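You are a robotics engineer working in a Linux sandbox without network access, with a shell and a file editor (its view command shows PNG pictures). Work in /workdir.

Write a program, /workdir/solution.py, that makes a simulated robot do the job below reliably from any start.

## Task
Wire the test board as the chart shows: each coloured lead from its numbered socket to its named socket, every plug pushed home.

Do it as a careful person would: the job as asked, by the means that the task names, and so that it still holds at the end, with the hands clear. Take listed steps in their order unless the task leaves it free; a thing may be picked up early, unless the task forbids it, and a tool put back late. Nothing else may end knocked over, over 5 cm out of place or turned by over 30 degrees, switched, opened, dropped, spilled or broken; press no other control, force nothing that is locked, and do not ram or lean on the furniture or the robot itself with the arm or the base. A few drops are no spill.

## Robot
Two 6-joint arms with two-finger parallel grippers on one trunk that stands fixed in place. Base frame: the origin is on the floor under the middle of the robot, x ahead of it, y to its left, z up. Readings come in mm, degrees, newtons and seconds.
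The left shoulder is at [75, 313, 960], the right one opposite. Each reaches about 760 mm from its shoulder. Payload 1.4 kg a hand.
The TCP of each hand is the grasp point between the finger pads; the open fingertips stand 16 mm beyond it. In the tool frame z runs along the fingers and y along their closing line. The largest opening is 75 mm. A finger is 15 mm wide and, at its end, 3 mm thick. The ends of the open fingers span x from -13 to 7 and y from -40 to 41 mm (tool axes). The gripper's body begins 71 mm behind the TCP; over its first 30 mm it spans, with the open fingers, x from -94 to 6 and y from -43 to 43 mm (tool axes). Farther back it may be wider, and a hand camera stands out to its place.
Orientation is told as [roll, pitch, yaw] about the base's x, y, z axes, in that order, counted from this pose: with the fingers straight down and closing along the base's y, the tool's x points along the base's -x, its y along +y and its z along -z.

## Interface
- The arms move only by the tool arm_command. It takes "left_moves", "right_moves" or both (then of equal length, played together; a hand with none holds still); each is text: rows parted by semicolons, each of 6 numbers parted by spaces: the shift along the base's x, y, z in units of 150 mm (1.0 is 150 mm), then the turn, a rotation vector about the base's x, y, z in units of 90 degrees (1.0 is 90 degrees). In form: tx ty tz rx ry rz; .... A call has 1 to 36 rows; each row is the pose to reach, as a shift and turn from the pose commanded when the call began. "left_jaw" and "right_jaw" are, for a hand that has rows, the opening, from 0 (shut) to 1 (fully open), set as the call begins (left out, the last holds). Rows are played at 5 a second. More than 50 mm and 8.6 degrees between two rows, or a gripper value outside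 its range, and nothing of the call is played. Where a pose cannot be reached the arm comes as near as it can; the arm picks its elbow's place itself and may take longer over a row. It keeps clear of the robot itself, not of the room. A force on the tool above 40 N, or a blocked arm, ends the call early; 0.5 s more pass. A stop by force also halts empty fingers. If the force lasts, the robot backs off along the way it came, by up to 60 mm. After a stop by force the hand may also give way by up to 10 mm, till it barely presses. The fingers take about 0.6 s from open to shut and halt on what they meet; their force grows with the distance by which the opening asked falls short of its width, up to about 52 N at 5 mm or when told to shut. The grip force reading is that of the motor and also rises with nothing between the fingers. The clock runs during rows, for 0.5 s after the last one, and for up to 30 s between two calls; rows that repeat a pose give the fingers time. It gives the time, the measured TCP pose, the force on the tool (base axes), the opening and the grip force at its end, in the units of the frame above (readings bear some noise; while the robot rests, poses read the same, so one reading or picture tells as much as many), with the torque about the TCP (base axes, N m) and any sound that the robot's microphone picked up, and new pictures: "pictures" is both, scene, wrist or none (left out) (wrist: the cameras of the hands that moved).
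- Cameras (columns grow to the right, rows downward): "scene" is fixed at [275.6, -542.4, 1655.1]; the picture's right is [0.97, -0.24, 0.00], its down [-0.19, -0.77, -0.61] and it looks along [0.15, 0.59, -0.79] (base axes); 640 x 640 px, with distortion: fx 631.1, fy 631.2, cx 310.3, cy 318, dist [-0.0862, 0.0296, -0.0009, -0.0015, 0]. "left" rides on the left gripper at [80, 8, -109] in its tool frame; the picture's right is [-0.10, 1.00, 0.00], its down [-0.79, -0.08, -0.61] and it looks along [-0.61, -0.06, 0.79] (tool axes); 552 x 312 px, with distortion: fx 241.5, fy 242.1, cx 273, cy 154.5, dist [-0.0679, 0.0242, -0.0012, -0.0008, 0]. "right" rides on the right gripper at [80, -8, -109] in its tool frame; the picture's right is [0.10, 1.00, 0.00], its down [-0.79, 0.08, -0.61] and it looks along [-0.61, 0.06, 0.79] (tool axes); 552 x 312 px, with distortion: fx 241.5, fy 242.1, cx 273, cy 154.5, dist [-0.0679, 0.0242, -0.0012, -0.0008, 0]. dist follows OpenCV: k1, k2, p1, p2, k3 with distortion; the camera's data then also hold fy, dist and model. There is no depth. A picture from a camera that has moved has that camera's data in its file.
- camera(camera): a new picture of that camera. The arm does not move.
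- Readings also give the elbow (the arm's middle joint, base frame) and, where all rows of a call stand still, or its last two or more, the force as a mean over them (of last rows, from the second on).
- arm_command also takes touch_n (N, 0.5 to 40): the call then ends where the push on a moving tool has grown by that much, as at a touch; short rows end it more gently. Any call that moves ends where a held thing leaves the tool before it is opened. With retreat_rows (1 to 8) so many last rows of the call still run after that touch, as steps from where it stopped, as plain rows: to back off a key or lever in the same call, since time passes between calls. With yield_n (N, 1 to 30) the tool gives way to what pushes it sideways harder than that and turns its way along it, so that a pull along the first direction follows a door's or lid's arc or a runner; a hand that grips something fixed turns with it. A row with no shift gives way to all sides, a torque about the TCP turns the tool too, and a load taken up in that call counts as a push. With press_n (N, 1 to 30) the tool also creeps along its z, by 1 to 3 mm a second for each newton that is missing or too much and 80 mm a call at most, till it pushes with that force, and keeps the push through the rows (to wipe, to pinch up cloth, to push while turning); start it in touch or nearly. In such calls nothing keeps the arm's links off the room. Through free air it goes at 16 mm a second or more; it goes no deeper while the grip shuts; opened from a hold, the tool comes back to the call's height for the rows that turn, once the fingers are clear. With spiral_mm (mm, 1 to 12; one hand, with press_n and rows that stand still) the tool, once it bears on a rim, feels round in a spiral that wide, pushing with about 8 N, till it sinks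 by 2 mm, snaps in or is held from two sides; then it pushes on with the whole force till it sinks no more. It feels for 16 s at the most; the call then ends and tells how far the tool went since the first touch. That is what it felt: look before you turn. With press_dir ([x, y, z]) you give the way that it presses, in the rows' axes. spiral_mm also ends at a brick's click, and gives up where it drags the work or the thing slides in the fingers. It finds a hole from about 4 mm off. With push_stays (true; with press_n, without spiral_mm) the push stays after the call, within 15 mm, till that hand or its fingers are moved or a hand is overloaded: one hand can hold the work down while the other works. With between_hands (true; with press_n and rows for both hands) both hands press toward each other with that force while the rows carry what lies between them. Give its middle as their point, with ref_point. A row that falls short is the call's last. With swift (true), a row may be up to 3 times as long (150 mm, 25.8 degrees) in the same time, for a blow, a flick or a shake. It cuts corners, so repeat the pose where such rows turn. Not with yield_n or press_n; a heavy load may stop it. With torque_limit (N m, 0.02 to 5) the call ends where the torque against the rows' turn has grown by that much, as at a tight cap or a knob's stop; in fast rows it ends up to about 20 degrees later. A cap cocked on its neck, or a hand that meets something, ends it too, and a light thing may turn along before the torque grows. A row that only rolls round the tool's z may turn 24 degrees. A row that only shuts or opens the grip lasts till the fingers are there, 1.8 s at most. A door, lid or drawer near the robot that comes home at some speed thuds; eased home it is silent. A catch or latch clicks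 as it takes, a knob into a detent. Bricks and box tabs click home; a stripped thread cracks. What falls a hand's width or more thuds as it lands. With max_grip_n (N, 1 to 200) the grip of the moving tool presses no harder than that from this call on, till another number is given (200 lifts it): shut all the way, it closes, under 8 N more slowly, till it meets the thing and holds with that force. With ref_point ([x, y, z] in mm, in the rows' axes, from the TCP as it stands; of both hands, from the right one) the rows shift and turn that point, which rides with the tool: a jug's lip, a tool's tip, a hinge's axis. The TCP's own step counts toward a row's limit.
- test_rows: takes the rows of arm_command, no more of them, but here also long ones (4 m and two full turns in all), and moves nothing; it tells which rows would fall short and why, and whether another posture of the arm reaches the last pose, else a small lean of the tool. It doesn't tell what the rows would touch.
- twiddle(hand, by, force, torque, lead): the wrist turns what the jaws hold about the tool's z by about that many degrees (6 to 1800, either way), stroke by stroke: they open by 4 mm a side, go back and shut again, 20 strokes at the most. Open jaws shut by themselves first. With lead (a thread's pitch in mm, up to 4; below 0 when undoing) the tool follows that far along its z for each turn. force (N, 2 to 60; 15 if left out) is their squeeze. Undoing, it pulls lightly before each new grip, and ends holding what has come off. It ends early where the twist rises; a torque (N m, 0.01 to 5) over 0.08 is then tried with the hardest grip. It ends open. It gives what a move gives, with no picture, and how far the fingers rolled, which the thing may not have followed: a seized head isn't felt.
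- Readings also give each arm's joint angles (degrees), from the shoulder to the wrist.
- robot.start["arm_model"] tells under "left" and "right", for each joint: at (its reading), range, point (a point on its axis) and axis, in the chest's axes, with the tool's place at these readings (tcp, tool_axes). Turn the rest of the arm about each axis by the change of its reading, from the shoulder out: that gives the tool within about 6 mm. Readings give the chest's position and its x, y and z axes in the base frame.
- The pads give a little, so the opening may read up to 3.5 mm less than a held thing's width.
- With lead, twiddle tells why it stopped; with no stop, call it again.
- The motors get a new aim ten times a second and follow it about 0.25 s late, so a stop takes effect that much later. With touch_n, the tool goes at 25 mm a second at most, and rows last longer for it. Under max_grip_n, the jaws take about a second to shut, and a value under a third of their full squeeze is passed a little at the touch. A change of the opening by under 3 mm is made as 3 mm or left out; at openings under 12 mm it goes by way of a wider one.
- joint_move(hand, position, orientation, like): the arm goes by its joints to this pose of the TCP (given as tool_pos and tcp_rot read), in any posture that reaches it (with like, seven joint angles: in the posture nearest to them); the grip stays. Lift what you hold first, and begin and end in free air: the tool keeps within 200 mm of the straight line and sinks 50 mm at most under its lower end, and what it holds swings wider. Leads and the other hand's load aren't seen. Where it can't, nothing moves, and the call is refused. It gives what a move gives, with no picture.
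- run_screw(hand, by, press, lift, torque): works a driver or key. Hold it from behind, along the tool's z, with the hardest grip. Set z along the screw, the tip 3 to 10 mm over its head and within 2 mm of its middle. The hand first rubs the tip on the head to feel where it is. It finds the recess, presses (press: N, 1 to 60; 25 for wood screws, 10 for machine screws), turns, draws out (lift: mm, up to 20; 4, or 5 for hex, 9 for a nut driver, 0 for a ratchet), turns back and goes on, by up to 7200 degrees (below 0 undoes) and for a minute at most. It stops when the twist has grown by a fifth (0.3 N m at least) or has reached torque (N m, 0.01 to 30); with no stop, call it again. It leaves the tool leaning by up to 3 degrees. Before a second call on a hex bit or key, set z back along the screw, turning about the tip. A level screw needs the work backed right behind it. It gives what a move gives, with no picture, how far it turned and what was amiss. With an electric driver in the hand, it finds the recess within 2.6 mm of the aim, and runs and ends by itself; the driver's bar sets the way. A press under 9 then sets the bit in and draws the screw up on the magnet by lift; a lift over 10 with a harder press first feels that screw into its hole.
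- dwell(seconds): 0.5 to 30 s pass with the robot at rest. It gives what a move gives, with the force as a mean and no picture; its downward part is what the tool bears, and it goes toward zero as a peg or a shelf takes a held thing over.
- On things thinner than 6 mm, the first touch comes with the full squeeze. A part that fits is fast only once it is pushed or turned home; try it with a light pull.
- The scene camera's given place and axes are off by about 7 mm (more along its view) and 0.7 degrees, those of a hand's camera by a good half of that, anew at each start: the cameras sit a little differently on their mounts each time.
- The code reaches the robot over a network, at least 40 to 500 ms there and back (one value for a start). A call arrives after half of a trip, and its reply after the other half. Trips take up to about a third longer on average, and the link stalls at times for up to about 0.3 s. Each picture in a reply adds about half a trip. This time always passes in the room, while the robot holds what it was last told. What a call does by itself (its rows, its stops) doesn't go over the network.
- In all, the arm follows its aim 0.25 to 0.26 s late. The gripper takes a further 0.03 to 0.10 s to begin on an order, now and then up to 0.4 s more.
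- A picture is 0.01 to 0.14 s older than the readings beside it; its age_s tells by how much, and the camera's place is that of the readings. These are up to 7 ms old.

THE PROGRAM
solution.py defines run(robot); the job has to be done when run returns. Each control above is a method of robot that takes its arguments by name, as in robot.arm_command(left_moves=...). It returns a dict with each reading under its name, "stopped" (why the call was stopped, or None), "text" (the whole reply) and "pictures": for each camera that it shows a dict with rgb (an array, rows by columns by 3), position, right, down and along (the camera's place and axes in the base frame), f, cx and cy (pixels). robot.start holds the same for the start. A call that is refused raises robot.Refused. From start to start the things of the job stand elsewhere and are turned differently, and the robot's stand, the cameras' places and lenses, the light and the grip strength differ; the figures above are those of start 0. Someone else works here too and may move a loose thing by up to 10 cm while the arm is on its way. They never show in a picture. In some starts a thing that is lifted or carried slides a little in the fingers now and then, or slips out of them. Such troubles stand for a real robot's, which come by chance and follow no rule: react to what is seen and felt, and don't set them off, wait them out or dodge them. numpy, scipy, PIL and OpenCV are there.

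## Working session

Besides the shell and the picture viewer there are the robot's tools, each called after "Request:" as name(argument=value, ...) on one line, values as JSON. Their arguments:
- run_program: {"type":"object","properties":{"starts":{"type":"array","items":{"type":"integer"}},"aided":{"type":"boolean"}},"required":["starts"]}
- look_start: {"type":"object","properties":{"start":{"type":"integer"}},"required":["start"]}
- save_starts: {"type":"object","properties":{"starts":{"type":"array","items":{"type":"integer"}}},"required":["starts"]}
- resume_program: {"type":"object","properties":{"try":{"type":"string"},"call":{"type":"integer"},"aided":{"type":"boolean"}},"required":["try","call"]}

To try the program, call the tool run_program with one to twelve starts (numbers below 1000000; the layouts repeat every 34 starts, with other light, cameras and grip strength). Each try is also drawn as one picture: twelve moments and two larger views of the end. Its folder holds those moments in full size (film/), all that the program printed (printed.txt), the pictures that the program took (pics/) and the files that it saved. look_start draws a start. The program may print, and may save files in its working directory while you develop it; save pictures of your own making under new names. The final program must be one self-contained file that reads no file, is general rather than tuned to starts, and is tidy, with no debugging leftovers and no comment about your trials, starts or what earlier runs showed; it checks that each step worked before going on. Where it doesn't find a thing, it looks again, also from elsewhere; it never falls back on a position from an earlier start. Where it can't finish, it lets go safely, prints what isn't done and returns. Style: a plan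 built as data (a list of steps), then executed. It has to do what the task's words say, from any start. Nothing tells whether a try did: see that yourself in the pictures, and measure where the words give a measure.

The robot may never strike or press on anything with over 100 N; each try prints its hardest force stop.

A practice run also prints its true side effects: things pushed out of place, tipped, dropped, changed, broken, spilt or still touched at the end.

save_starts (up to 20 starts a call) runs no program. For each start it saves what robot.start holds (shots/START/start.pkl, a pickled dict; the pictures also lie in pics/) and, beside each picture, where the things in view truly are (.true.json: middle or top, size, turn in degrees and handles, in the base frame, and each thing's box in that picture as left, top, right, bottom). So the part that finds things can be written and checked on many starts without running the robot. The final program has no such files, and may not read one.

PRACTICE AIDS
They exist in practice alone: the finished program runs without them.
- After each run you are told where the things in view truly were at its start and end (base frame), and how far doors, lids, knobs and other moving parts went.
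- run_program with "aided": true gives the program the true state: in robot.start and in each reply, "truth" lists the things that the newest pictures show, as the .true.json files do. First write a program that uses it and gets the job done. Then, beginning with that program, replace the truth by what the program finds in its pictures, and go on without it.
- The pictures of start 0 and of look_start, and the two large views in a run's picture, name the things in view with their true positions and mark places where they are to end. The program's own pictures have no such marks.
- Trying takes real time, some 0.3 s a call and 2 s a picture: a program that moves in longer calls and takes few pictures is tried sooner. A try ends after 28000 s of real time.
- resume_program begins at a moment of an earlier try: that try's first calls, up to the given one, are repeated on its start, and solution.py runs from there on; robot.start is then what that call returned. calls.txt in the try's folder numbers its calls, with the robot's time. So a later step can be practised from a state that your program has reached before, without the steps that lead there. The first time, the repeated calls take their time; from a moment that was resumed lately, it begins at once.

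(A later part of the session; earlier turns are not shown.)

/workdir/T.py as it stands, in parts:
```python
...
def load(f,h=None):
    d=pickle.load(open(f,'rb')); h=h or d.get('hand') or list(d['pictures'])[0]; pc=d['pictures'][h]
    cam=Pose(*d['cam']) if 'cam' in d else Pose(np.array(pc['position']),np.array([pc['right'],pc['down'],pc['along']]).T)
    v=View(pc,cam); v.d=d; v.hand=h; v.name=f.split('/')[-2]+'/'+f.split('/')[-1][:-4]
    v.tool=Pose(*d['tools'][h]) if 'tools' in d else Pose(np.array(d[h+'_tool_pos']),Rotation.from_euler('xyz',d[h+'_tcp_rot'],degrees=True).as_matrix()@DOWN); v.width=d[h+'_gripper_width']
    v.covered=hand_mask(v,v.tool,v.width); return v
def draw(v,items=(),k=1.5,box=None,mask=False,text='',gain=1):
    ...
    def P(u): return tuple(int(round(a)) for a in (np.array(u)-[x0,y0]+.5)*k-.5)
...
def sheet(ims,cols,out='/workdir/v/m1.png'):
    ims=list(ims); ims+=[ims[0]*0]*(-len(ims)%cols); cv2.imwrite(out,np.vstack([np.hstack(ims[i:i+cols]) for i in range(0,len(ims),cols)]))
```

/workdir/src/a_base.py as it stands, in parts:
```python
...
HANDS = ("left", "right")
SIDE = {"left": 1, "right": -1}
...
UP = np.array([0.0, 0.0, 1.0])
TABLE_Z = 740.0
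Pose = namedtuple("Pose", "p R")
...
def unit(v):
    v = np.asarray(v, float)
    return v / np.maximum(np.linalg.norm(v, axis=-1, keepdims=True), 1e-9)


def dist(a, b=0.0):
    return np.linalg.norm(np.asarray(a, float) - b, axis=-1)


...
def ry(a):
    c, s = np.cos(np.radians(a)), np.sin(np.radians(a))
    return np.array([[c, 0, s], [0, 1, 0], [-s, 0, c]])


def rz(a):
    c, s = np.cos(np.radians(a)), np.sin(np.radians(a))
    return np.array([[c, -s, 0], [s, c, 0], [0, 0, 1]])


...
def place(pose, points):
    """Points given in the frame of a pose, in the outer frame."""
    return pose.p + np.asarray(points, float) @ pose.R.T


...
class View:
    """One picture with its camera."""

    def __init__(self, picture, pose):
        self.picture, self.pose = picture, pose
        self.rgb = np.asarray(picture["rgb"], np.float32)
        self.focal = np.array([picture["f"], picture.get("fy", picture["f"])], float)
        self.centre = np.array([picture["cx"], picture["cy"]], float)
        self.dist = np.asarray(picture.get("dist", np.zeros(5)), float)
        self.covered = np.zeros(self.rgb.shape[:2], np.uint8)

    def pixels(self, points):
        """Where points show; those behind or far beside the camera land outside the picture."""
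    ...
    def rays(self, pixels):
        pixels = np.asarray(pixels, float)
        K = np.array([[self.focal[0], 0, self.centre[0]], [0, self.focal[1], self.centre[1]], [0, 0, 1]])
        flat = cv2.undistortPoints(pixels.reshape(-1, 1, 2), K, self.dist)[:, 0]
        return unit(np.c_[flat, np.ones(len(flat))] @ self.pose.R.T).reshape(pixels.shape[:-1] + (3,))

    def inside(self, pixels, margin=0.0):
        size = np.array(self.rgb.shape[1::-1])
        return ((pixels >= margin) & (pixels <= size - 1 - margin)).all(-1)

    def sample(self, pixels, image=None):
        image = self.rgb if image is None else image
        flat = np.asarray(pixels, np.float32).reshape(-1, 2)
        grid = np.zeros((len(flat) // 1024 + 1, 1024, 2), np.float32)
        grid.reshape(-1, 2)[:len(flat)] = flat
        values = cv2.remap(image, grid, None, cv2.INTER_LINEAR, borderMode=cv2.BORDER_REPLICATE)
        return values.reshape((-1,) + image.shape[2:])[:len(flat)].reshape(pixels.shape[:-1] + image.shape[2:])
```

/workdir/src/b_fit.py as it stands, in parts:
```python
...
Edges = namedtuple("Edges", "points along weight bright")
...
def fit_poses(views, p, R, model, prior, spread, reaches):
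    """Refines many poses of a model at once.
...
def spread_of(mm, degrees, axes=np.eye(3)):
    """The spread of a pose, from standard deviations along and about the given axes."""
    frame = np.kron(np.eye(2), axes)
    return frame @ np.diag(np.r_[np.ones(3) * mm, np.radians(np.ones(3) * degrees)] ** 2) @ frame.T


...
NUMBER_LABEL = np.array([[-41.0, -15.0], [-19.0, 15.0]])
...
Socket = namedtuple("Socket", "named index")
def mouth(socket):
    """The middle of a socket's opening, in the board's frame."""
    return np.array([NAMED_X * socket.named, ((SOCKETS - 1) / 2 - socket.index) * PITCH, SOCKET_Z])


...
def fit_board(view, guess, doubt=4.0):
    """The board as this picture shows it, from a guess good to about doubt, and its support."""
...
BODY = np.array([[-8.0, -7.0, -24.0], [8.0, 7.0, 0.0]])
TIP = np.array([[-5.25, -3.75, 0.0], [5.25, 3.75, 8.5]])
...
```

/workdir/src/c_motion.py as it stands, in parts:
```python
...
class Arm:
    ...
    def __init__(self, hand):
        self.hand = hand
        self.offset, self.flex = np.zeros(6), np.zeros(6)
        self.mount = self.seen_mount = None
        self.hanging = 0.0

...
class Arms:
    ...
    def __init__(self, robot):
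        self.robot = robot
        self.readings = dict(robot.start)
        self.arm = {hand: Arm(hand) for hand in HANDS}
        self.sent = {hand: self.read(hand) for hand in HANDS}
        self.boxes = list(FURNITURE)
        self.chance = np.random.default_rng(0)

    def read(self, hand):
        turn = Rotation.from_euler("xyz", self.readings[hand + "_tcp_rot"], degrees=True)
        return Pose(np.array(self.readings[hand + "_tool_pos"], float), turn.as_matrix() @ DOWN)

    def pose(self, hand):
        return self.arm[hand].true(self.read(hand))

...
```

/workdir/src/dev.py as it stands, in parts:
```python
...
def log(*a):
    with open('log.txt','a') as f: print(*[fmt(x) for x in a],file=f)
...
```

View /workdir/v/m1.png

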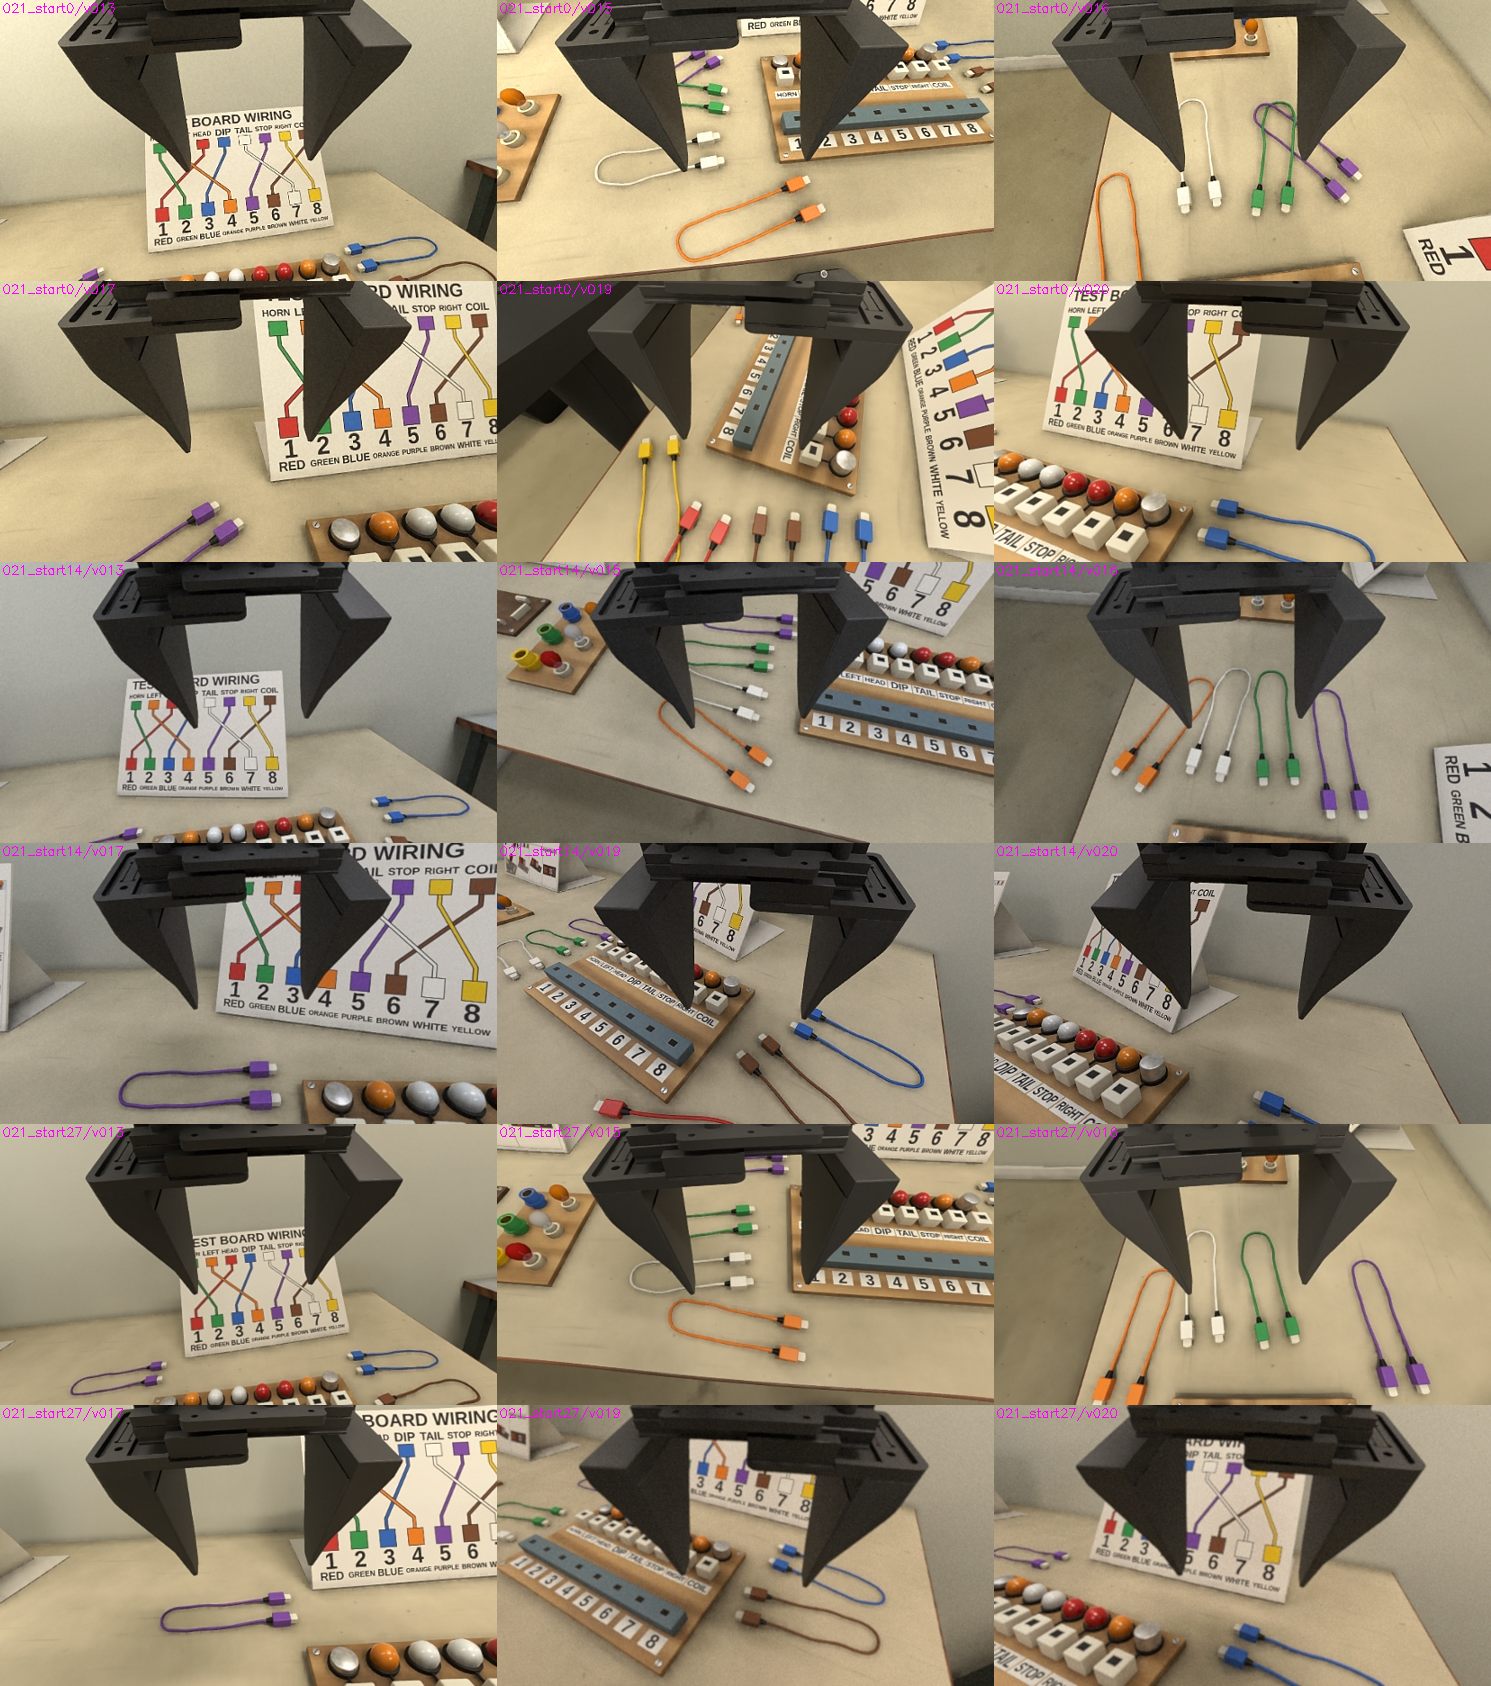

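```bash
cd /workdir; cat >> T.py <<'E'
def board_of(run): return Pose(*pickle.load(open(f'runs/{run}/state.pkl','rb'))[0])
E
cat > t2.py <<'E'
exec(open('T.py').read())
def white_of(v,b):
    pts=np.array([mouth(Socket(False,i))*[1,1,0]+[-30,y,0] for i in range(8) for y in(-11,11)]); u=v.pixels(place(b,pts)); ok=v.inside(u,2)&(v.sample(u,v.covered)==0)
    return np.median(v.sample(u)[ok],0)
REF=dict(red=(.82,.28,.27), green=(.27,.64,.38), blue=(.27,.45,.80), orange=(.95,.55,.25), purple=(.53,.34,.74), brown=(.53,.35,.25), yellow=(1.02,.86,.26))
BOT=dict(red=0,green=1,blue=2,orange=3,purple=4,brown=5,yellow=7); TOP=dict(green=0,orange=1,red=2,blue=3,purple=5,yellow=6,brown=7)
def blobs(v,white):
    c=cv2.GaussianBlur(v.rgb,(0,0),.6)/white; ch=(c-c.mean(-1,keepdims=True))/(c.mean(-1,keepdims=True)+.08)
    m=((dist(ch)>.33)&(v.covered==0)).astype(np.uint8); m=cv2.morphologyEx(m,cv2.MORPH_OPEN,np.ones((7,7),np.uint8))
    n,lab,st,cen=cv2.connectedComponentsWithStats(m); cov=cv2.dilate(v.covered,np.ones((5,5)))
    return [(cen[i],st[i,4],min(REF,key=lambda k:dist(unit(REF[k]),unit(np.median(c[lab==i],0)))+.1*abs(dist(REF[k])-dist(np.median(c[lab==i],0))))) for i in range(1,n) if not cov[lab==i].any() and st[i,4]<700]
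S=(0,6,14,23,27,2,11); obs=[]; B={}
for k,s in enumerate(S):
    b=B[s]=board_of(f'021_start{s}'); w=white_of(load(f'runs/021_start{s}/v001.pkl'),b)
    for n in (13,14,17):
        v=load(f'runs/021_start{s}/v{n:03d}.pkl')
        for c,a,col in blobs(v,w):
            r=v.rays(c); t=(b.p[0]+290-v.pose.p[0])/r[0]; P=v.pose.p+t*r
            if P[2]>770 and abs(P[1]-b.p[1])<260: obs.append((k,v,c,col,a))
def sq(g,x,row,i): return place(Pose(np.r_[x[:2],740],rz(x[2])@ry(g[3])),[0,(3.5-i)*g[0],g[1]+row*g[2]])
def res(x):
    g=x[:4]; out=[]
    for k,v,c,col,a in obs:
        e=[v.pixels(sq(g,x[4+3*k:7+3*k],row,T[col]))-c for row,T in ((0,BOT),(1,TOP))]; out.append(min(e,key=dist))
    return np.concatenate(out)
x=np.r_[38,55,140,20,np.concatenate([np.r_[B[s].p[:2]+[240,0],0] for s in S])]
for f in (20,5,1): x=least_squares(res,x,loss='cauchy',f_scale=f).x
print(x[:4],len(obs),np.median(abs(res(x))),np.mean(abs(res(x))<1.5))
for k,s in enumerate(S): print(s,x[4+3*k:7+3*k]-np.r_[B[s].p[:2],0])
ims=[]
for k,n in((0,17),(4,13)):
    v=load(f'runs/021_start{S[k]}/v{n:03d}.pkl'); X=x[4+3*k:7+3*k]; P=Pose(np.r_[X[:2],740],rz(X[2])@ry(x[3]))
    zz,yy=np.mgrid[300:-20:-.5,200:-200:-.5]; im=v.sample(v.pixels(place(P,np.dstack([0*zz,yy,zz]))))[...,::-1].astype(np.uint8).copy()
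    for t in range(0,800,100): cv2.line(im,(t,0),(t,10),(0,0,255)); cv2.line(im,(0,t),(10,t),(0,0,255))
    ims.append(im)
sheet(ims,2)
E
python3 t2.py
```

```text
[ 50.1  83.2 147.9  29.6] 158 0.47201232831091033 0.7848101265822784
0 [243.7   3.5   3.4]
6 [ 253.3 -132.2   13.5]
14 [259.5 118.5 -10. ]
23 [ 249.6 -106.2    5.6]
27 [281.5 -59.5   3.1]
2 [248.4 112.7  -7.1]
11 [252.2 -76.5   2.3]
```

View /workdir/v/m1.png

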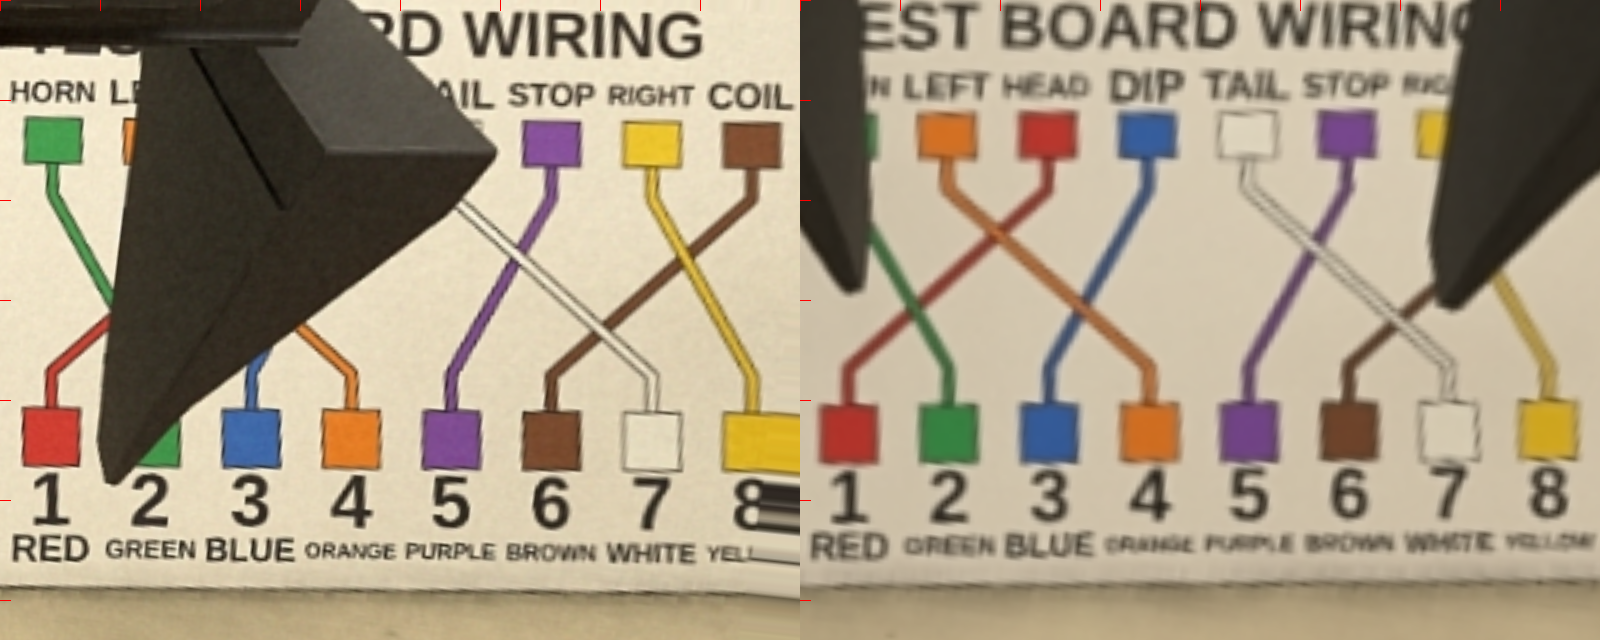

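```bash
cd /workdir; git init -q . 2>/dev/null; printf 'runs/\nshots/\nv/\npics/\nstart0/\n*.pkl\n__pycache__\n' > .gitignore
mv src/c_motion.py src/d_motion.py.tmp; mv src/d_survey.py src/e_survey.py; mv src/d_motion.py.tmp src/d_motion.py
cat > src/c_see.py <<'E'


# ---------------------------------------------------------------- colours
# As shares of the white of the board's labels.

COLOURS = {"red": (0.82, 0.28, 0.27), "green": (0.27, 0.64, 0.38), "blue": (0.27, 0.45, 0.80),
           "orange": (0.95, 0.55, 0.25), "purple": (0.53, 0.34, 0.74), "brown": (0.53, 0.35, 0.25),
           "white": (1.0, 1.0, 1.0), "yellow": (1.02, 0.86, 0.26)}


def label_white(view, board):
    """The colours that this picture gives to the white of the number labels."""
    spots = [mouth(Socket(False, index)) * [1, 1, 0] + [NUMBER_LABEL[:, 0].mean(), y, 0]
             for index in range(SOCKETS) for y in (-11, 11)]
    pixels = view.pixels(place(board, spots))
    return view.sample(pixels)[view.shows(pixels)]


def unlike(shades, colour, light=0.45):
    """How far shades are from a named colour; brightness counts less than hue."""
    ratio = np.log((shades + 0.05) / np.add(COLOURS[colour], 0.05))
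    level = ratio.mean(-1)
    return np.hypot(dist(ratio, level[..., None]) / 0.25, level / light)


# ---------------------------------------------------------------- the chart
# Its frame: origin in the middle of the card's foot, z up the card, y to its left, x out of its back.

Lead = namedtuple("Lead", "colour numbered named")

CHART_LEAN, CHART_PITCH = 30.0, 50.0
CHART_CARD = ((-5.0, -220.0, 0.0), (150.0, 220.0, 320.0))
CHART_ROWS = ((83.0, 14.5), (231.0, 11.5))  # each row's height on the card, and half that of its squares
CHART_SQUARES = np.array([[(0.0, ((SOCKETS - 1) / 2 - index) * CHART_PITCH, z) for index in range(SOCKETS)]
                          for z, _ in CHART_ROWS])
CHART_PAPER = CHART_SQUARES[:, :, None] + np.array([[0, CHART_PITCH / 2, 0], [0, -CHART_PITCH / 2, 0]])


def chart_model(eye):
    rows = []
    for squares, (_, half) in zip(CHART_SQUARES, CHART_ROWS):
        for middle, side, t in itertools.product(squares, (1, -1), (-8, 8)):
            rows += [np.r_[middle + [0, side * 14.5, t], UP], np.r_[middle + [0, t, side * half], 0, 1, 0]]
    points, along = np.split(np.array(rows), 2, axis=1)
    return Edges(points, along, np.ones((len(eye), len(points))), None)


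def read_chart(view, board):
    """The chart's pose, and the colour of each of its squares against its paper (nan where it doesn't show)."""
    feet = place(board, np.stack(np.mgrid[170:380:8, -260:261:8, -15:-14], -1).reshape(-1, 3))
    found = []
    for yaw in range(-35, 36, 5):
        R = board.R @ rz(yaw) @ ry(CHART_LEAN)
        pixels = view.pixels(feet[:, None, None] + CHART_SQUARES @ R.T)
        beside = view.pixels(feet[:, None, None, None] + CHART_PAPER @ R.T)
        squares, paper = view.sample(pixels), view.sample(beside)
        contrast = dist(paper, squares[..., None, :]).min(-1) - dist(paper[..., 0, :], paper[..., 1, :])
        score = (contrast.clip(-30, 60) * view.shows(pixels) * view.shows(beside).all(-1)).sum((1, 2))
        found += [(score[k], feet[k], R) for k in np.argsort(-score)[:2]]
    _, p, R = max(found, key=lambda item: item[0])
    starts = p + CHART_PITCH * np.arange(-2, 3)[:, None] * R[:, 1]
    p, R, support = fit_poses([view], starts, np.tile(R, (5, 1, 1)), chart_model, Pose(p, R),
                              spread_of([15, 100, 8], 4, R), (6, 5, 4, 3, 2, 2))
    chart = Pose(p[support.argmax()], R[support.argmax()])
    pixels, beside = view.pixels(place(chart, CHART_SQUARES)), view.pixels(place(chart, CHART_PAPER))
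    shown = view.shows(pixels) & view.shows(beside).all(-1) & (support.max() > 60)
    return chart, np.where(shown[..., None], view.sample(pixels) / view.sample(beside).mean(2), np.nan)


def leads_of(squares):
    """The leads that the chart's two rows of coloured squares ask for; None if a square is in doubt."""
    if np.isnan(squares).any():
        return None
    costs = [np.array([unlike(row, colour) for colour in COLOURS]) for row in squares]
    orders = [linear_sum_assignment(cost)[1] for cost in costs]
    if any((cost.argmin(1) != order).any() for cost, order in zip(costs, orders)):
        return None
    return [Lead(colour, Socket(False, int(low)), Socket(True, int(high))) for colour, low, high in zip(COLOURS, *orders)]


# ---------------------------------------------------------------- finding plugs

Plug = namedtuple("Plug", "pose support")

PLUG_MIDDLE = np.array([0.0, 0.0, -12.0])


def spot_plugs(view, plane, half, colour, turns, count):
    """Where a plane shows something like a plug: a coloured body with a black boot.

    The search covers half mm each way along the plane's x and y, with the plug turned by any of
    turns from x. Gives the bodies' middles and the ways that they point.
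    """
    cell = 1.5
    flat = np.stack(np.mgrid[-half[0] - 30:half[0] + 30:cell, -half[1] - 30:half[1] + 30:cell, 0:1], -1)[:, :, 0]
    pixels = view.pixels(place(plane, flat))
    shades, shown = view.sample(pixels) / view.white, view.shows(pixels)
    like = np.float32(np.exp(-unlike(shades, colour) ** 2 / 2) * shown)
    dark = np.float32(np.clip((0.55 - shades.max(-1)) / 0.3, 0, 1) * shown)
    around = np.stack(np.mgrid[-30:30.1:cell, -30:30.1:cell], -1)
    scores = []
    for turn in turns:
        x, y = np.moveaxis(around @ rz(turn)[:2, :2], -1, 0)
        y = np.abs(y)

        def mean(image, inside):
            return cv2.filter2D(image, -1, np.float32(inside) / inside.sum())

        body = mean(like, (np.abs(x) < 10) & (y < 6)) - 0.6 * mean(like, (np.abs(x) < 14) & (y > 12) & (y < 17))
        boot = mean(dark, (np.abs(x + 16.5) < 3.5) & (y < 3)) - 0.7 * mean(dark, (np.abs(x + 19) < 5) & (y > 8) & (y < 12))
        scores.append(np.maximum(body, 0) * (np.maximum(boot, 0) + 0.1))
    scores = np.array(scores)
    best, which = scores.max(0), scores.argmax(0)
    rows, columns = np.nonzero((best == cv2.dilate(best, np.ones((11, 11)))) & (best > 0.015))
    return [(place(plane, flat[i, j]), plane.R @ rz(turns[which[i, j]])[:, 0])
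            for i, j in sorted(zip(rows, columns), key=lambda at: -best[at])[:count]]


def plug_at(middle, tip, wide):
    """The pose of a plug from its body's middle, the way its tip points and about that of its wide side."""
    narrow = unit(np.cross(tip, wide))
    R = np.c_[np.cross(narrow, tip), narrow, tip]
    return Pose(middle - R @ PLUG_MIDDLE, R)


def fit_plug(views, starts, spread, reaches=(5, 4, 3, 2, 2, 1.5, 1.5)):
    """The best fit of a plug from several starting poses, each with this spread."""
    p, R = np.array([pose.p for pose in starts]), np.array([pose.R for pose in starts])
    p, R, support = fit_poses(views, p, R, plug_model, Pose(p, R), spread, reaches)
    best = support.argmax()
    return Plug(Pose(p[best], R[best]), support[best])


def body_shade(view, plug):
    """The colour of the face of a plug's body that the camera sees best; nan if it is hidden."""
    eye = (view.pose.p - plug.p) @ plug.R
    out = np.eye(3)[np.abs(eye[:2]).argmax()]
    face = out * np.sign(eye) * BODY[1]
    pixels = view.pixels(place(plug, [face + t * np.cross(out, UP) + z * UP for t in (-3, 0, 3) for z in (-7, -12, -17)]))
    shown = view.shows(pixels)
    return np.median(view.sample(pixels)[shown], 0) / view.white if shown.sum() > 4 else np.full(3, np.nan)


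def lying_plugs(view, colour, middle, half, z=TABLE_Z + 7):
    """The plugs of one colour that lie about a place, the clearest first."""
    plugs = []
    for spot, tip in spot_plugs(view, Pose(np.r_[middle[:2], z + 2], np.eye(3)), half, colour, range(0, 360, 15), 6):
        starts = [plug_at(spot - 2 * UP + step * tip, rz(turn) @ tip, np.cross(UP, tip))
                  for step in (-4, 0, 4) for turn in (-10, 10)]
        plug = fit_plug([view], starts, spread_of([5, 5, 1.5], [5, 5, 12]))
        shade = body_shade(view, plug.pose)
        if plug.support > 15 and min(COLOURS, key=lambda name: unlike(shade, name)) == colour and unlike(shade, colour) < 1.5:
            plugs.append(plug)
    return sorted(plugs, key=lambda plug: -plug.support)
E
python3 - <<'E'
s=open('/workdir/src/a_base.py').read()
s=s.replace('''    def __init__(self, picture, pose):
        self.picture, self.pose = picture, pose''','''    def __init__(self, picture, pose, white=None):
        self.pose, self.white = pose, white''')
s=s.replace('''    def sample(self, pixels, image=None):''','''    def shows(self, pixels):
        return self.inside(pixels, 1) & (self.sample(pixels, self.covered) == 0)

    def sample(self, pixels, image=None):''')
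open('/workdir/src/a_base.py','w').write(s)
s=open('/workdir/T.py').read()
s=s.replace("v=View(pc,cam);","v=View(pc,cam,d.get('white'));")
open('/workdir/T.py','w').write(s)
E
cat > t2.py <<'E'
exec(open('T.py').read())
np.set_printoptions(precision=2)
S=(0,6,14,23,27,2,11); ims=[]; sh={}
for s in S:
    b=board_of(f'021_start{s}'); V=[load(f) for f in sorted(glob.glob(f'runs/021_start{s}/v0*.pkl'))]
    W={h:np.median(np.concatenate([label_white(v,b) for v in V[:12] if v.hand==h]),0) for h in HANDS}
    for v in V: v.white=W[v.hand]
    t=time.time(); C=[read_chart(v,b) for v in V[12:14]]
    print(s,W,[(c.p-b.p).round() for c,_ in C],[np.isnan(q[...,0]).sum() for _,q in C],'%.1f'%(time.time()-t),leads_of(np.nanmedian([q for _,q in C],0)) is not None)
    for v in V[14:]:
        it=[]; out=[]; t=time.time()
        for col in COLOURS:
            P=lying_plugs(v,col,place(b,[30,SIDE[v.hand]*260,0]),(330,170))
            for p in P: sh.setdefault(col,[]).append(body_shade(v,p.pose)); it.append((plug_model,p.pose))
            if P: out.append(col[:2]+str([int(p.support) for p in P]))
        print('   ',v.name[-3:],*out,'%.1f'%(time.time()-t))
        if s in (0,27): ims.append(draw(v,it,k=.95))
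for c in sh: print(c,np.median(sh[c],0),np.std(sh[c],0))
sheet(ims,3)
E
python3 t2.py 2>&1 | grep -v Warn
```

```text
  print(s,W,[(c.p-b.p).round() for c,_ in C],[np.isnan(q[...,0]).sum() for _,q in C],'%.1f'%(time.time()-t),leads_of(np.nanmedian([q for _,q in C],0)) is not None)
0 {'left': array([171.97, 137.08,  88.09], dtype=float32), 'right': array([219.07, 208.44, 180.02], dtype=float32)} [array([240.,   3., -11.]), array([240.,   4., -13.])] [np.int64(3), np.int64(3)] 0.5 False
    015 gr[47] bl[36] pu[41] br[37] wh[56, 51, 47, 42, 41, 22] 10.2
    016 re[47] wh[44, 26, 25, 21, 19] 9.9
    017 re[64, 59, 49, 42, 41] or[34] wh[30, 22, 21, 21, 20, 15] 10.1
    018 re[59] br[52, 38, 32, 30] wh[49, 45, 41, 37, 32, 23] ye[84, 73] 12.1
    019 re[89, 86, 44] bl[98, 96] or[45] br[91, 75, 51, 44, 26, 23] wh[52, 52] ye[76, 70] 11.1
    020 bl[90, 88] or[44, 39] br[53, 32, 23, 21, 15] wh[58, 42, 35, 28, 27] ye[65, 29] 10.2
6 {'left': array([226.77, 213.02, 200.94], dtype=float32), 'right': array([212.  , 201.25, 186.21], dtype=float32)} [array([ 252., -132.,  -13.]), array([205., -74.,  -3.])] [np.int64(2), np.int64(3)] 0.6 False
    015 gr[81, 79] or[80, 60, 47, 42] br[60, 53, 47, 37, 26] wh[61, 58, 56, 39, 39, 22] 10.3
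    016 gr[73, 72] or[76, 73] pu[72, 72, 21] br[25, 21, 18] wh[77, 68, 25, 25, 19] 9.3
    017 or[34, 31] pu[81, 77] br[52, 47, 32, 25, 23, 16] wh[40, 32, 31, 26] 9.1
    018 re[86, 84] bl[68] br[49, 45, 39, 39, 27, 25] wh[33, 31, 25, 18] ye[88, 75] 10.6
    019 re[102, 52] bl[118, 117] or[49, 46, 45, 42] br[101, 55, 47, 40, 27, 16] wh[47, 31, 29, 28] ye[98, 94] 7.9
    020 re[44] bl[99, 84] or[39, 34] pu[53, 51] br[36, 33, 29, 20, 18, 18] wh[51, 41, 37, 31] 7.5
14 {'left': array([129.08, 105.82,  81.56], dtype=float32), 'right': array([167.49, 162.44, 159.32], dtype=float32)} [array([257., 119., -13.]), array([264., 167., -13.])] [np.int64(2), np.int64(2)] 0.5 False
    015 wh[50, 30, 29, 22] 8.1
    016 wh[26, 20, 16] ye[79] 8.6
    017 or[25] wh[27, 22, 21, 15] 7.2
    018 re[83, 56] br[24, 22] wh[31, 24, 20, 17, 15] ye[40] 7.2
    019 re[82] bl[95, 38] or[49, 44] br[83, 78, 46, 35, 26, 18] wh[46, 39, 38, 37, 29] 7.7
    020 bl[85] or[37, 34] br[26, 21] wh[46, 44, 42, 29, 28, 17] 7.3
23 {'left': array([201.24, 198.06, 188.61], dtype=float32), 'right': array([168.35, 166.11, 155.05], dtype=float32)} [array([ 245., -105.,  -13.]), array([ 245., -107.,  -14.])] [np.int64(2), np.int64(2)] 0.5 False
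    015 or[84, 82] br[60, 31, 26, 22, 18] wh[60, 58, 43, 41] 8.7
    016 gr[95, 85] pu[93, 89, 36] br[43, 23, 21, 19, 16] wh[87, 51, 43, 17] 8.7
    017 or[34] pu[93, 90] br[59, 41, 23, 20, 19, 16] wh[44, 37, 31, 25] 7.6
    018 re[68, 67] br[75, 75, 44, 28, 20] wh[43, 25, 23, 18, 16] ye[72, 65] 7.7
    019 bl[77, 74] or[22] pu[39] br[70, 23, 19] wh[45, 27, 16] ye[74, 68] 10.0
    020 re[23] bl[65, 60] or[19, 15] br[30, 24] wh[29, 24, 21, 16] 7.6
27 {'left': array([152.35, 120.5 ,  83.42], dtype=float32), 'right': array([198.  , 184.76, 168.24], dtype=float32)} [array([281., -60., -13.]), array([279., -60., -13.])] [np.int64(3), np.int64(2)] 0.5 False
    015 wh[39, 22, 21, 15] 8.2
    016 wh[20, 19, 15, 15] 9.1
    017 or[33] pu[40] br[16] wh[39, 27, 23, 18, 17] ye[34] 9.5
    018 re[55, 51] br[33, 32, 22, 19] wh[35, 27, 26, 22, 20, 19] ye[67, 64] 10.4
    019 bl[71, 67] or[37] br[68, 59, 39, 39, 23] wh[34, 33, 32, 30, 27] 9.7
    020 bl[66, 55] or[38, 32] br[32, 26, 15] wh[41, 40, 27, 23, 18] 9.5
2 {'left': array([152.88, 129.27, 100.04], dtype=float32), 'right': array([177.93, 167.94, 148.38], dtype=float32)} [array([248., 161., -11.]), array([246., 114., -13.])] [np.int64(3), np.int64(2)] 0.5 False
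    015 gr[73, 40] wh[26, 26, 22, 20, 17] 7.5
    016 gr[75, 68] or[37, 31, 22] pu[66, 56, 45] wh[51, 38, 31, 31, 30, 28] ye[27] 7.6
    017 or[24, 22] pu[56] wh[31, 22, 17] 8.6
    018 re[79] br[47, 30, 25, 18] wh[29, 23, 19] ye[74, 67] 7.6
    019 re[38] or[44, 41] br[93, 77, 43, 39, 30, 18] wh[43, 40, 35, 30] ye[66, 45] 7.6
    020 bl[89, 81] or[38] br[36, 15] wh[45, 29, 23, 22] 7.5
11 {'left': array([149.12, 113.91,  81.88], dtype=float32), 'right': array([194.81, 187.22, 173.22], dtype=float32)} [array([243.,  74., -12.]), array([250., -76., -14.])] [np.int64(3), np.int64(4)] 0.6 False
    015 bl[29] wh[33, 33, 26] 7.4
    016 7.2
    017 br[32] wh[41, 26, 26, 22] ye[38] 7.1
    018 re[88] br[47, 20, 17] wh[36, 33, 29, 29, 19, 15] ye[78, 67] 7.3
    019 re[90, 41] or[44, 40] br[71, 46, 40, 38] wh[44, 44, 38] ye[83, 75] 7.4
    020 re[41] bl[72, 46] or[39] br[35, 30, 25] wh[37, 28, 28, 27, 21] 7.2
green [0.32 0.76 0.45] [0.05 0.16 0.16]
blue [0.29 0.5  0.87] [0.07 0.09 0.17]
purple [0.59 0.38 0.83] [0.07 0.08 0.26]
brown [0.59 0.45 0.34] [0.12 0.08 0.06]
white [0.93 0.92 0.89] [0.16 0.2  0.28]
red [1.04 0.36 0.34] [0.18 0.11 0.15]
orange [1.03 0.61 0.24] [0.16 0.12 0.08]
yellow [1.17 0.96 0.3 ] [0.13 0.1  0.08]
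```

View /workdir/v/m1.png

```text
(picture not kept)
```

```bash
cd /workdir; python3 - <<'E'
s=open('/workdir/src/c_see.py').read()
a=s.index('def body_shade(')
s=s[:a]+'''def plug_shades(view, plug):
    """The colours of a plug's body, on the face that the camera sees best, of its boot and of its tip; nan if hidden."""
    eye = (view.pose.p - plug.p) @ plug.R
    out = np.eye(3)[np.abs(eye[:2]).argmax()]
    across, face = np.cross(out, UP), out * np.sign(eye)
    shades = []
    for offset, half, heights in ((face * BODY[1], 3, (-7, -12, -17)), (face * 3, 1, (-27, -28.5, -30)),
                                  (face * TIP[1], 1.5, (3.5, 5, 6.5))):
        pixels = view.pixels(place(plug, [offset + t * across + z * UP for t in (-half, 0, half) for z in heights]))
        shown = view.shows(pixels)
        shades.append(np.median(view.sample(pixels)[shown], 0) / view.white if shown.sum() > 4 else np.full(3, np.nan))
    return shades


def lying_plugs(view, colour, middle, half, z=TABLE_Z + 7):
    """The plugs of one colour that lie about a place, the clearest first."""
    plugs = []
    for spot, tip in spot_plugs(view, Pose(np.r_[middle[:2], z + 2], np.eye(3)), half, colour, range(0, 360, 15), 5):
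        starts = [plug_at(spot - 2 * UP + step * tip, rz(turn) @ tip, np.cross(UP, tip))
                  for step in (-4, 0, 4) for turn in (-10, 10)]
        plug = fit_plug([view], starts, spread_of([5, 5, 1.5], [5, 5, 12]))
        body, boot, end = plug_shades(view, plug.pose)
        if (plug.support > 35 and min(COLOURS, key=lambda name: unlike(body, name, 0.3)) == colour
                and unlike(body, colour) < 1.2 and boot.min() < 0.5 * body.min() + 0.15 and unlike(end, "white") < 1.5
                and all(dist(plug.pose.p, other.pose.p) > 10 for other in plugs)):
            plugs.append(plug)
    return sorted(plugs, key=lambda plug: -plug.support)
'''
open('/workdir/src/c_see.py','w').write(s)
s=open('/workdir/src/a_base.py').read()
s=s.replace('''    def shows(self, pixels):''','''    def cover(self, corners):
        """Leaves out the part of the picture that a solid with these corners covers."""
        cv2.fillConvexPoly(self.covered, cv2.convexHull(self.pixels(corners).round().astype(np.int32)), 1)

    def cover_box(self, frame, low, high):
        corners = place(frame, np.stack(np.meshgrid(*np.linspace(low, high, 7).T), -1).reshape(-1, 3))
        near = self.inside(self.pixels(corners), -100)
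        if near.any():
            self.cover(corners[near])

    def shows(self, pixels):''')
open('/workdir/src/a_base.py','w').write(s)
E
cat >> T.py <<'E'
def whites(run):
    W={}
    for h,n in(('left',6),('right',12)):
        v=load(f'runs/{run}/v{n-2:03d}.pkl'); W[h]=np.median(label_white(v,fit_board(v,board_of(run),6)[0]),0)
    return W
E
cat > t2.py <<'E'
exec(open('T.py').read())
np.set_printoptions(precision=2)
from multiprocessing import Pool
def one(s):
    cv2.setNumThreads(1); sh={}; ims=[]; txt=[]
    b=board_of(f'021_start{s}'); V=[load(f) for f in sorted(glob.glob(f'runs/021_start{s}/v0*.pkl'))]; W=whites(f'021_start{s}')
    ch=read_chart(V[12],b)[0]
    for v in V[14:]:
        v.white=W[v.hand]; v.cover_box(b,(-54,-179,0),(163,179,25)); v.cover_box(ch,(0,-220,0),(1,220,320))
        it=[]; out=[]; t=time.time()
        for col in COLOURS:
            P=lying_plugs(v,col,place(b,[30,SIDE[v.hand]*260,0]),(330,170))
            for p in P: sh.setdefault(col,[]).append(np.concatenate(plug_shades(v,p.pose))); it.append((plug_model,p.pose))
            if P: out.append(col[:2]+str([int(p.support) for p in P]))
        txt.append(' '.join(out)); ims.append(draw(v,it,k=.95))
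    return sh,ims,f'{s}: '+' | '.join(txt)
R=Pool(4).map(one,(0,6,14,23,27,2,11))
for r in R: print(r[2])
for c in COLOURS: x=np.concatenate([r[0][c] for r in R]); print(c,np.median(x,0),np.std(x,0))
sheet(R[2][1]+R[4][1],3)
E
nproc; OMP_NUM_THREADS=1 python3 t2.py 2>&1 | grep -v Warn
```

```text
2
  return _methods._mean(a, axis=axis, dtype=dtype,
  ret = um.true_divide(
  return _methods._mean(a, axis=axis, dtype=dtype,
  ret = um.true_divide(
0: gr[115, 112] or[89, 77] wh[93, 92, 47, 40] | gr[102, 88] pu[105, 101] wh[112, 109] | pu[104, 85] |  |  | 
6: gr[81, 79] or[80, 60] wh[66, 64, 36] | gr[73, 72] or[76, 73] pu[73, 72] wh[77, 68] | pu[81, 77] | re[86, 84] bl[58] ye[88, 75] | re[102, 55] bl[118, 117] or[46] br[101, 79] ye[98, 94] | bl[99, 94]
14: gr[94, 94] or[79, 65] pu[81] wh[80] | gr[86, 83] or[79, 78] pu[88, 86] wh[95, 88] | pu[92, 88] |  |  | 
23: or[84, 82] | gr[95, 85] pu[93, 89, 36] wh[88, 87] | pu[93, 90] | re[68, 67] br[75, 75] ye[72, 65] | bl[77, 74] br[70] ye[74, 68] | bl[64, 60]
27: gr[92, 92] or[86, 74] wh[82, 76] | gr[91, 83] pu[96, 93] wh[102] | pu[99, 91] |  |  | 
2: gr[74, 73] or[63, 51] wh[59, 52] | gr[75, 68] pu[65, 61] | pu[66] | re[79] ye[74, 67] | br[93, 77] | bl[89, 81]
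11: gr[93, 92] or[78] wh[87, 84, 35] | gr[87, 79] pu[90, 87] wh[99, 89] | pu[95, 90] wh[37] | re[88] ye[78, 67] | br[71, 66] wh[35] ye[83, 75] | bl[72, 47] wh[51]
Traceback (most recent call last):
  File "/workdir/t2.py", line 19, in <module>
    for c in COLOURS: x=np.concatenate([r[0][c] for r in R]); print(c,np.median(x,0),np.std(x,0))
                                        ~~~~^^^
KeyError: 'red'
```

```bash
cd /workdir; cat >> T.py <<'E'
def whites(run):
    b=board_of(run); V=[load(f'runs/{run}/v{n:03d}.pkl') for n in (3,4,5,6,9,10,11,12)]
    return {h:np.median(np.concatenate([label_white(v,fit_board(v,b,6)[0]) for v in V if v.hand==h]),0) for h in HANDS}
E
sed -i 's/Pool(4)/Pool(2)/' t2.py; OMP_NUM_THREADS=1 python3 t2.py 2>&1 | grep -v Warn
```

```text
0: gr[115, 112] or[89, 77] wh[93, 92, 47, 40] | gr[102, 88] pu[105, 101] wh[112, 109] | pu[104, 86] | re[59] ye[84, 73] | re[86] bl[98, 96] br[91, 75] ye[76] | bl[90, 88]
6: gr[81, 79] or[80, 60] wh[66, 64, 36] | gr[73, 72] or[76, 73] pu[73, 72] wh[77, 68] | pu[81, 77] | re[86, 84] ye[88, 75] | re[102, 55] bl[118, 117] br[101] ye[98, 94] | bl[99, 94]
14: gr[94, 94] or[79, 65] pu[81] wh[80, 77] | gr[86, 84] or[79, 78] pu[89, 86] wh[95, 88] | pu[92, 88] | re[83, 56] | re[82] bl[95] br[83, 78] | bl[85]
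23: or[84, 82] | gr[95, 85] pu[93, 89] wh[88, 87] | pu[93, 90] | re[68, 67] br[75, 75] ye[72, 65] | bl[77, 74] br[70] ye[74, 68] | bl[65, 60]
27: gr[93, 92] or[86, 74] wh[82, 76] | gr[91, 83] pu[97, 93] wh[102, 93] | pu[99, 91] | re[55, 51] ye[67, 64] | bl[71, 67] br[68, 60] | bl[66, 55]
2: gr[74, 73] or[63, 51] wh[59, 52] | gr[75, 68] pu[65, 61] | pu[66] | re[79] ye[74, 67] | br[93, 77] | bl[89, 81]
11: gr[93, 92] or[78] wh[87, 84, 35] | gr[87, 79] pu[90, 87] wh[99, 89] | pu[95, 90] wh[37] | re[88] ye[78, 67] | br[71] ye[83, 75] | bl[72, 46] wh[51]
red [0.92 0.35 0.33 0.24 0.21 0.2  1.03 1.   0.95] [0.08 0.05 0.05 0.03 0.03 0.03 0.06 0.06 0.06]
green [0.3  0.69 0.41 0.2  0.2  0.16 1.01 1.01 0.97] [0.03 0.05 0.03 0.03 0.03 0.02 0.05 0.06 0.07]
blue [0.26 0.45 0.81 0.21 0.2  0.19 0.89 0.88 0.83] [0.05 0.09 0.16 0.04 0.04 0.04 0.15 0.16 0.17]
orange [1.03 0.61 0.31 0.2  0.18 0.15 1.01 0.99 0.95] [0.07 0.06 0.06 0.04 0.03 0.02 0.07 0.07 0.07]
purple [0.56 0.35 0.75 0.2  0.17 0.18 0.98 0.97 0.93] [0.08 0.05 0.12 0.03 0.03 0.03 0.11 0.13 0.13]
brown [0.64 0.43 0.33 0.26 0.26 0.25 1.11 1.09 1.05] [0.1  0.08 0.08 0.05 0.04 0.04 0.15 0.15 0.15]
white [1.04 1.05 1.04 0.19 0.18 0.16 1.01 1.   0.96] [0.1  0.12 0.16 0.05 0.05 0.04 0.11 0.12 0.14]
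Traceback (most recent call last):
  File "/workdir/t2.py", line 19, in <module>
    for c in COLOURS: x=np.concatenate([r[0][c] for r in R]); print(c,np.median(x,0),np.std(x,0))
                                        ~~~~^^^
KeyError: 'yellow'
```

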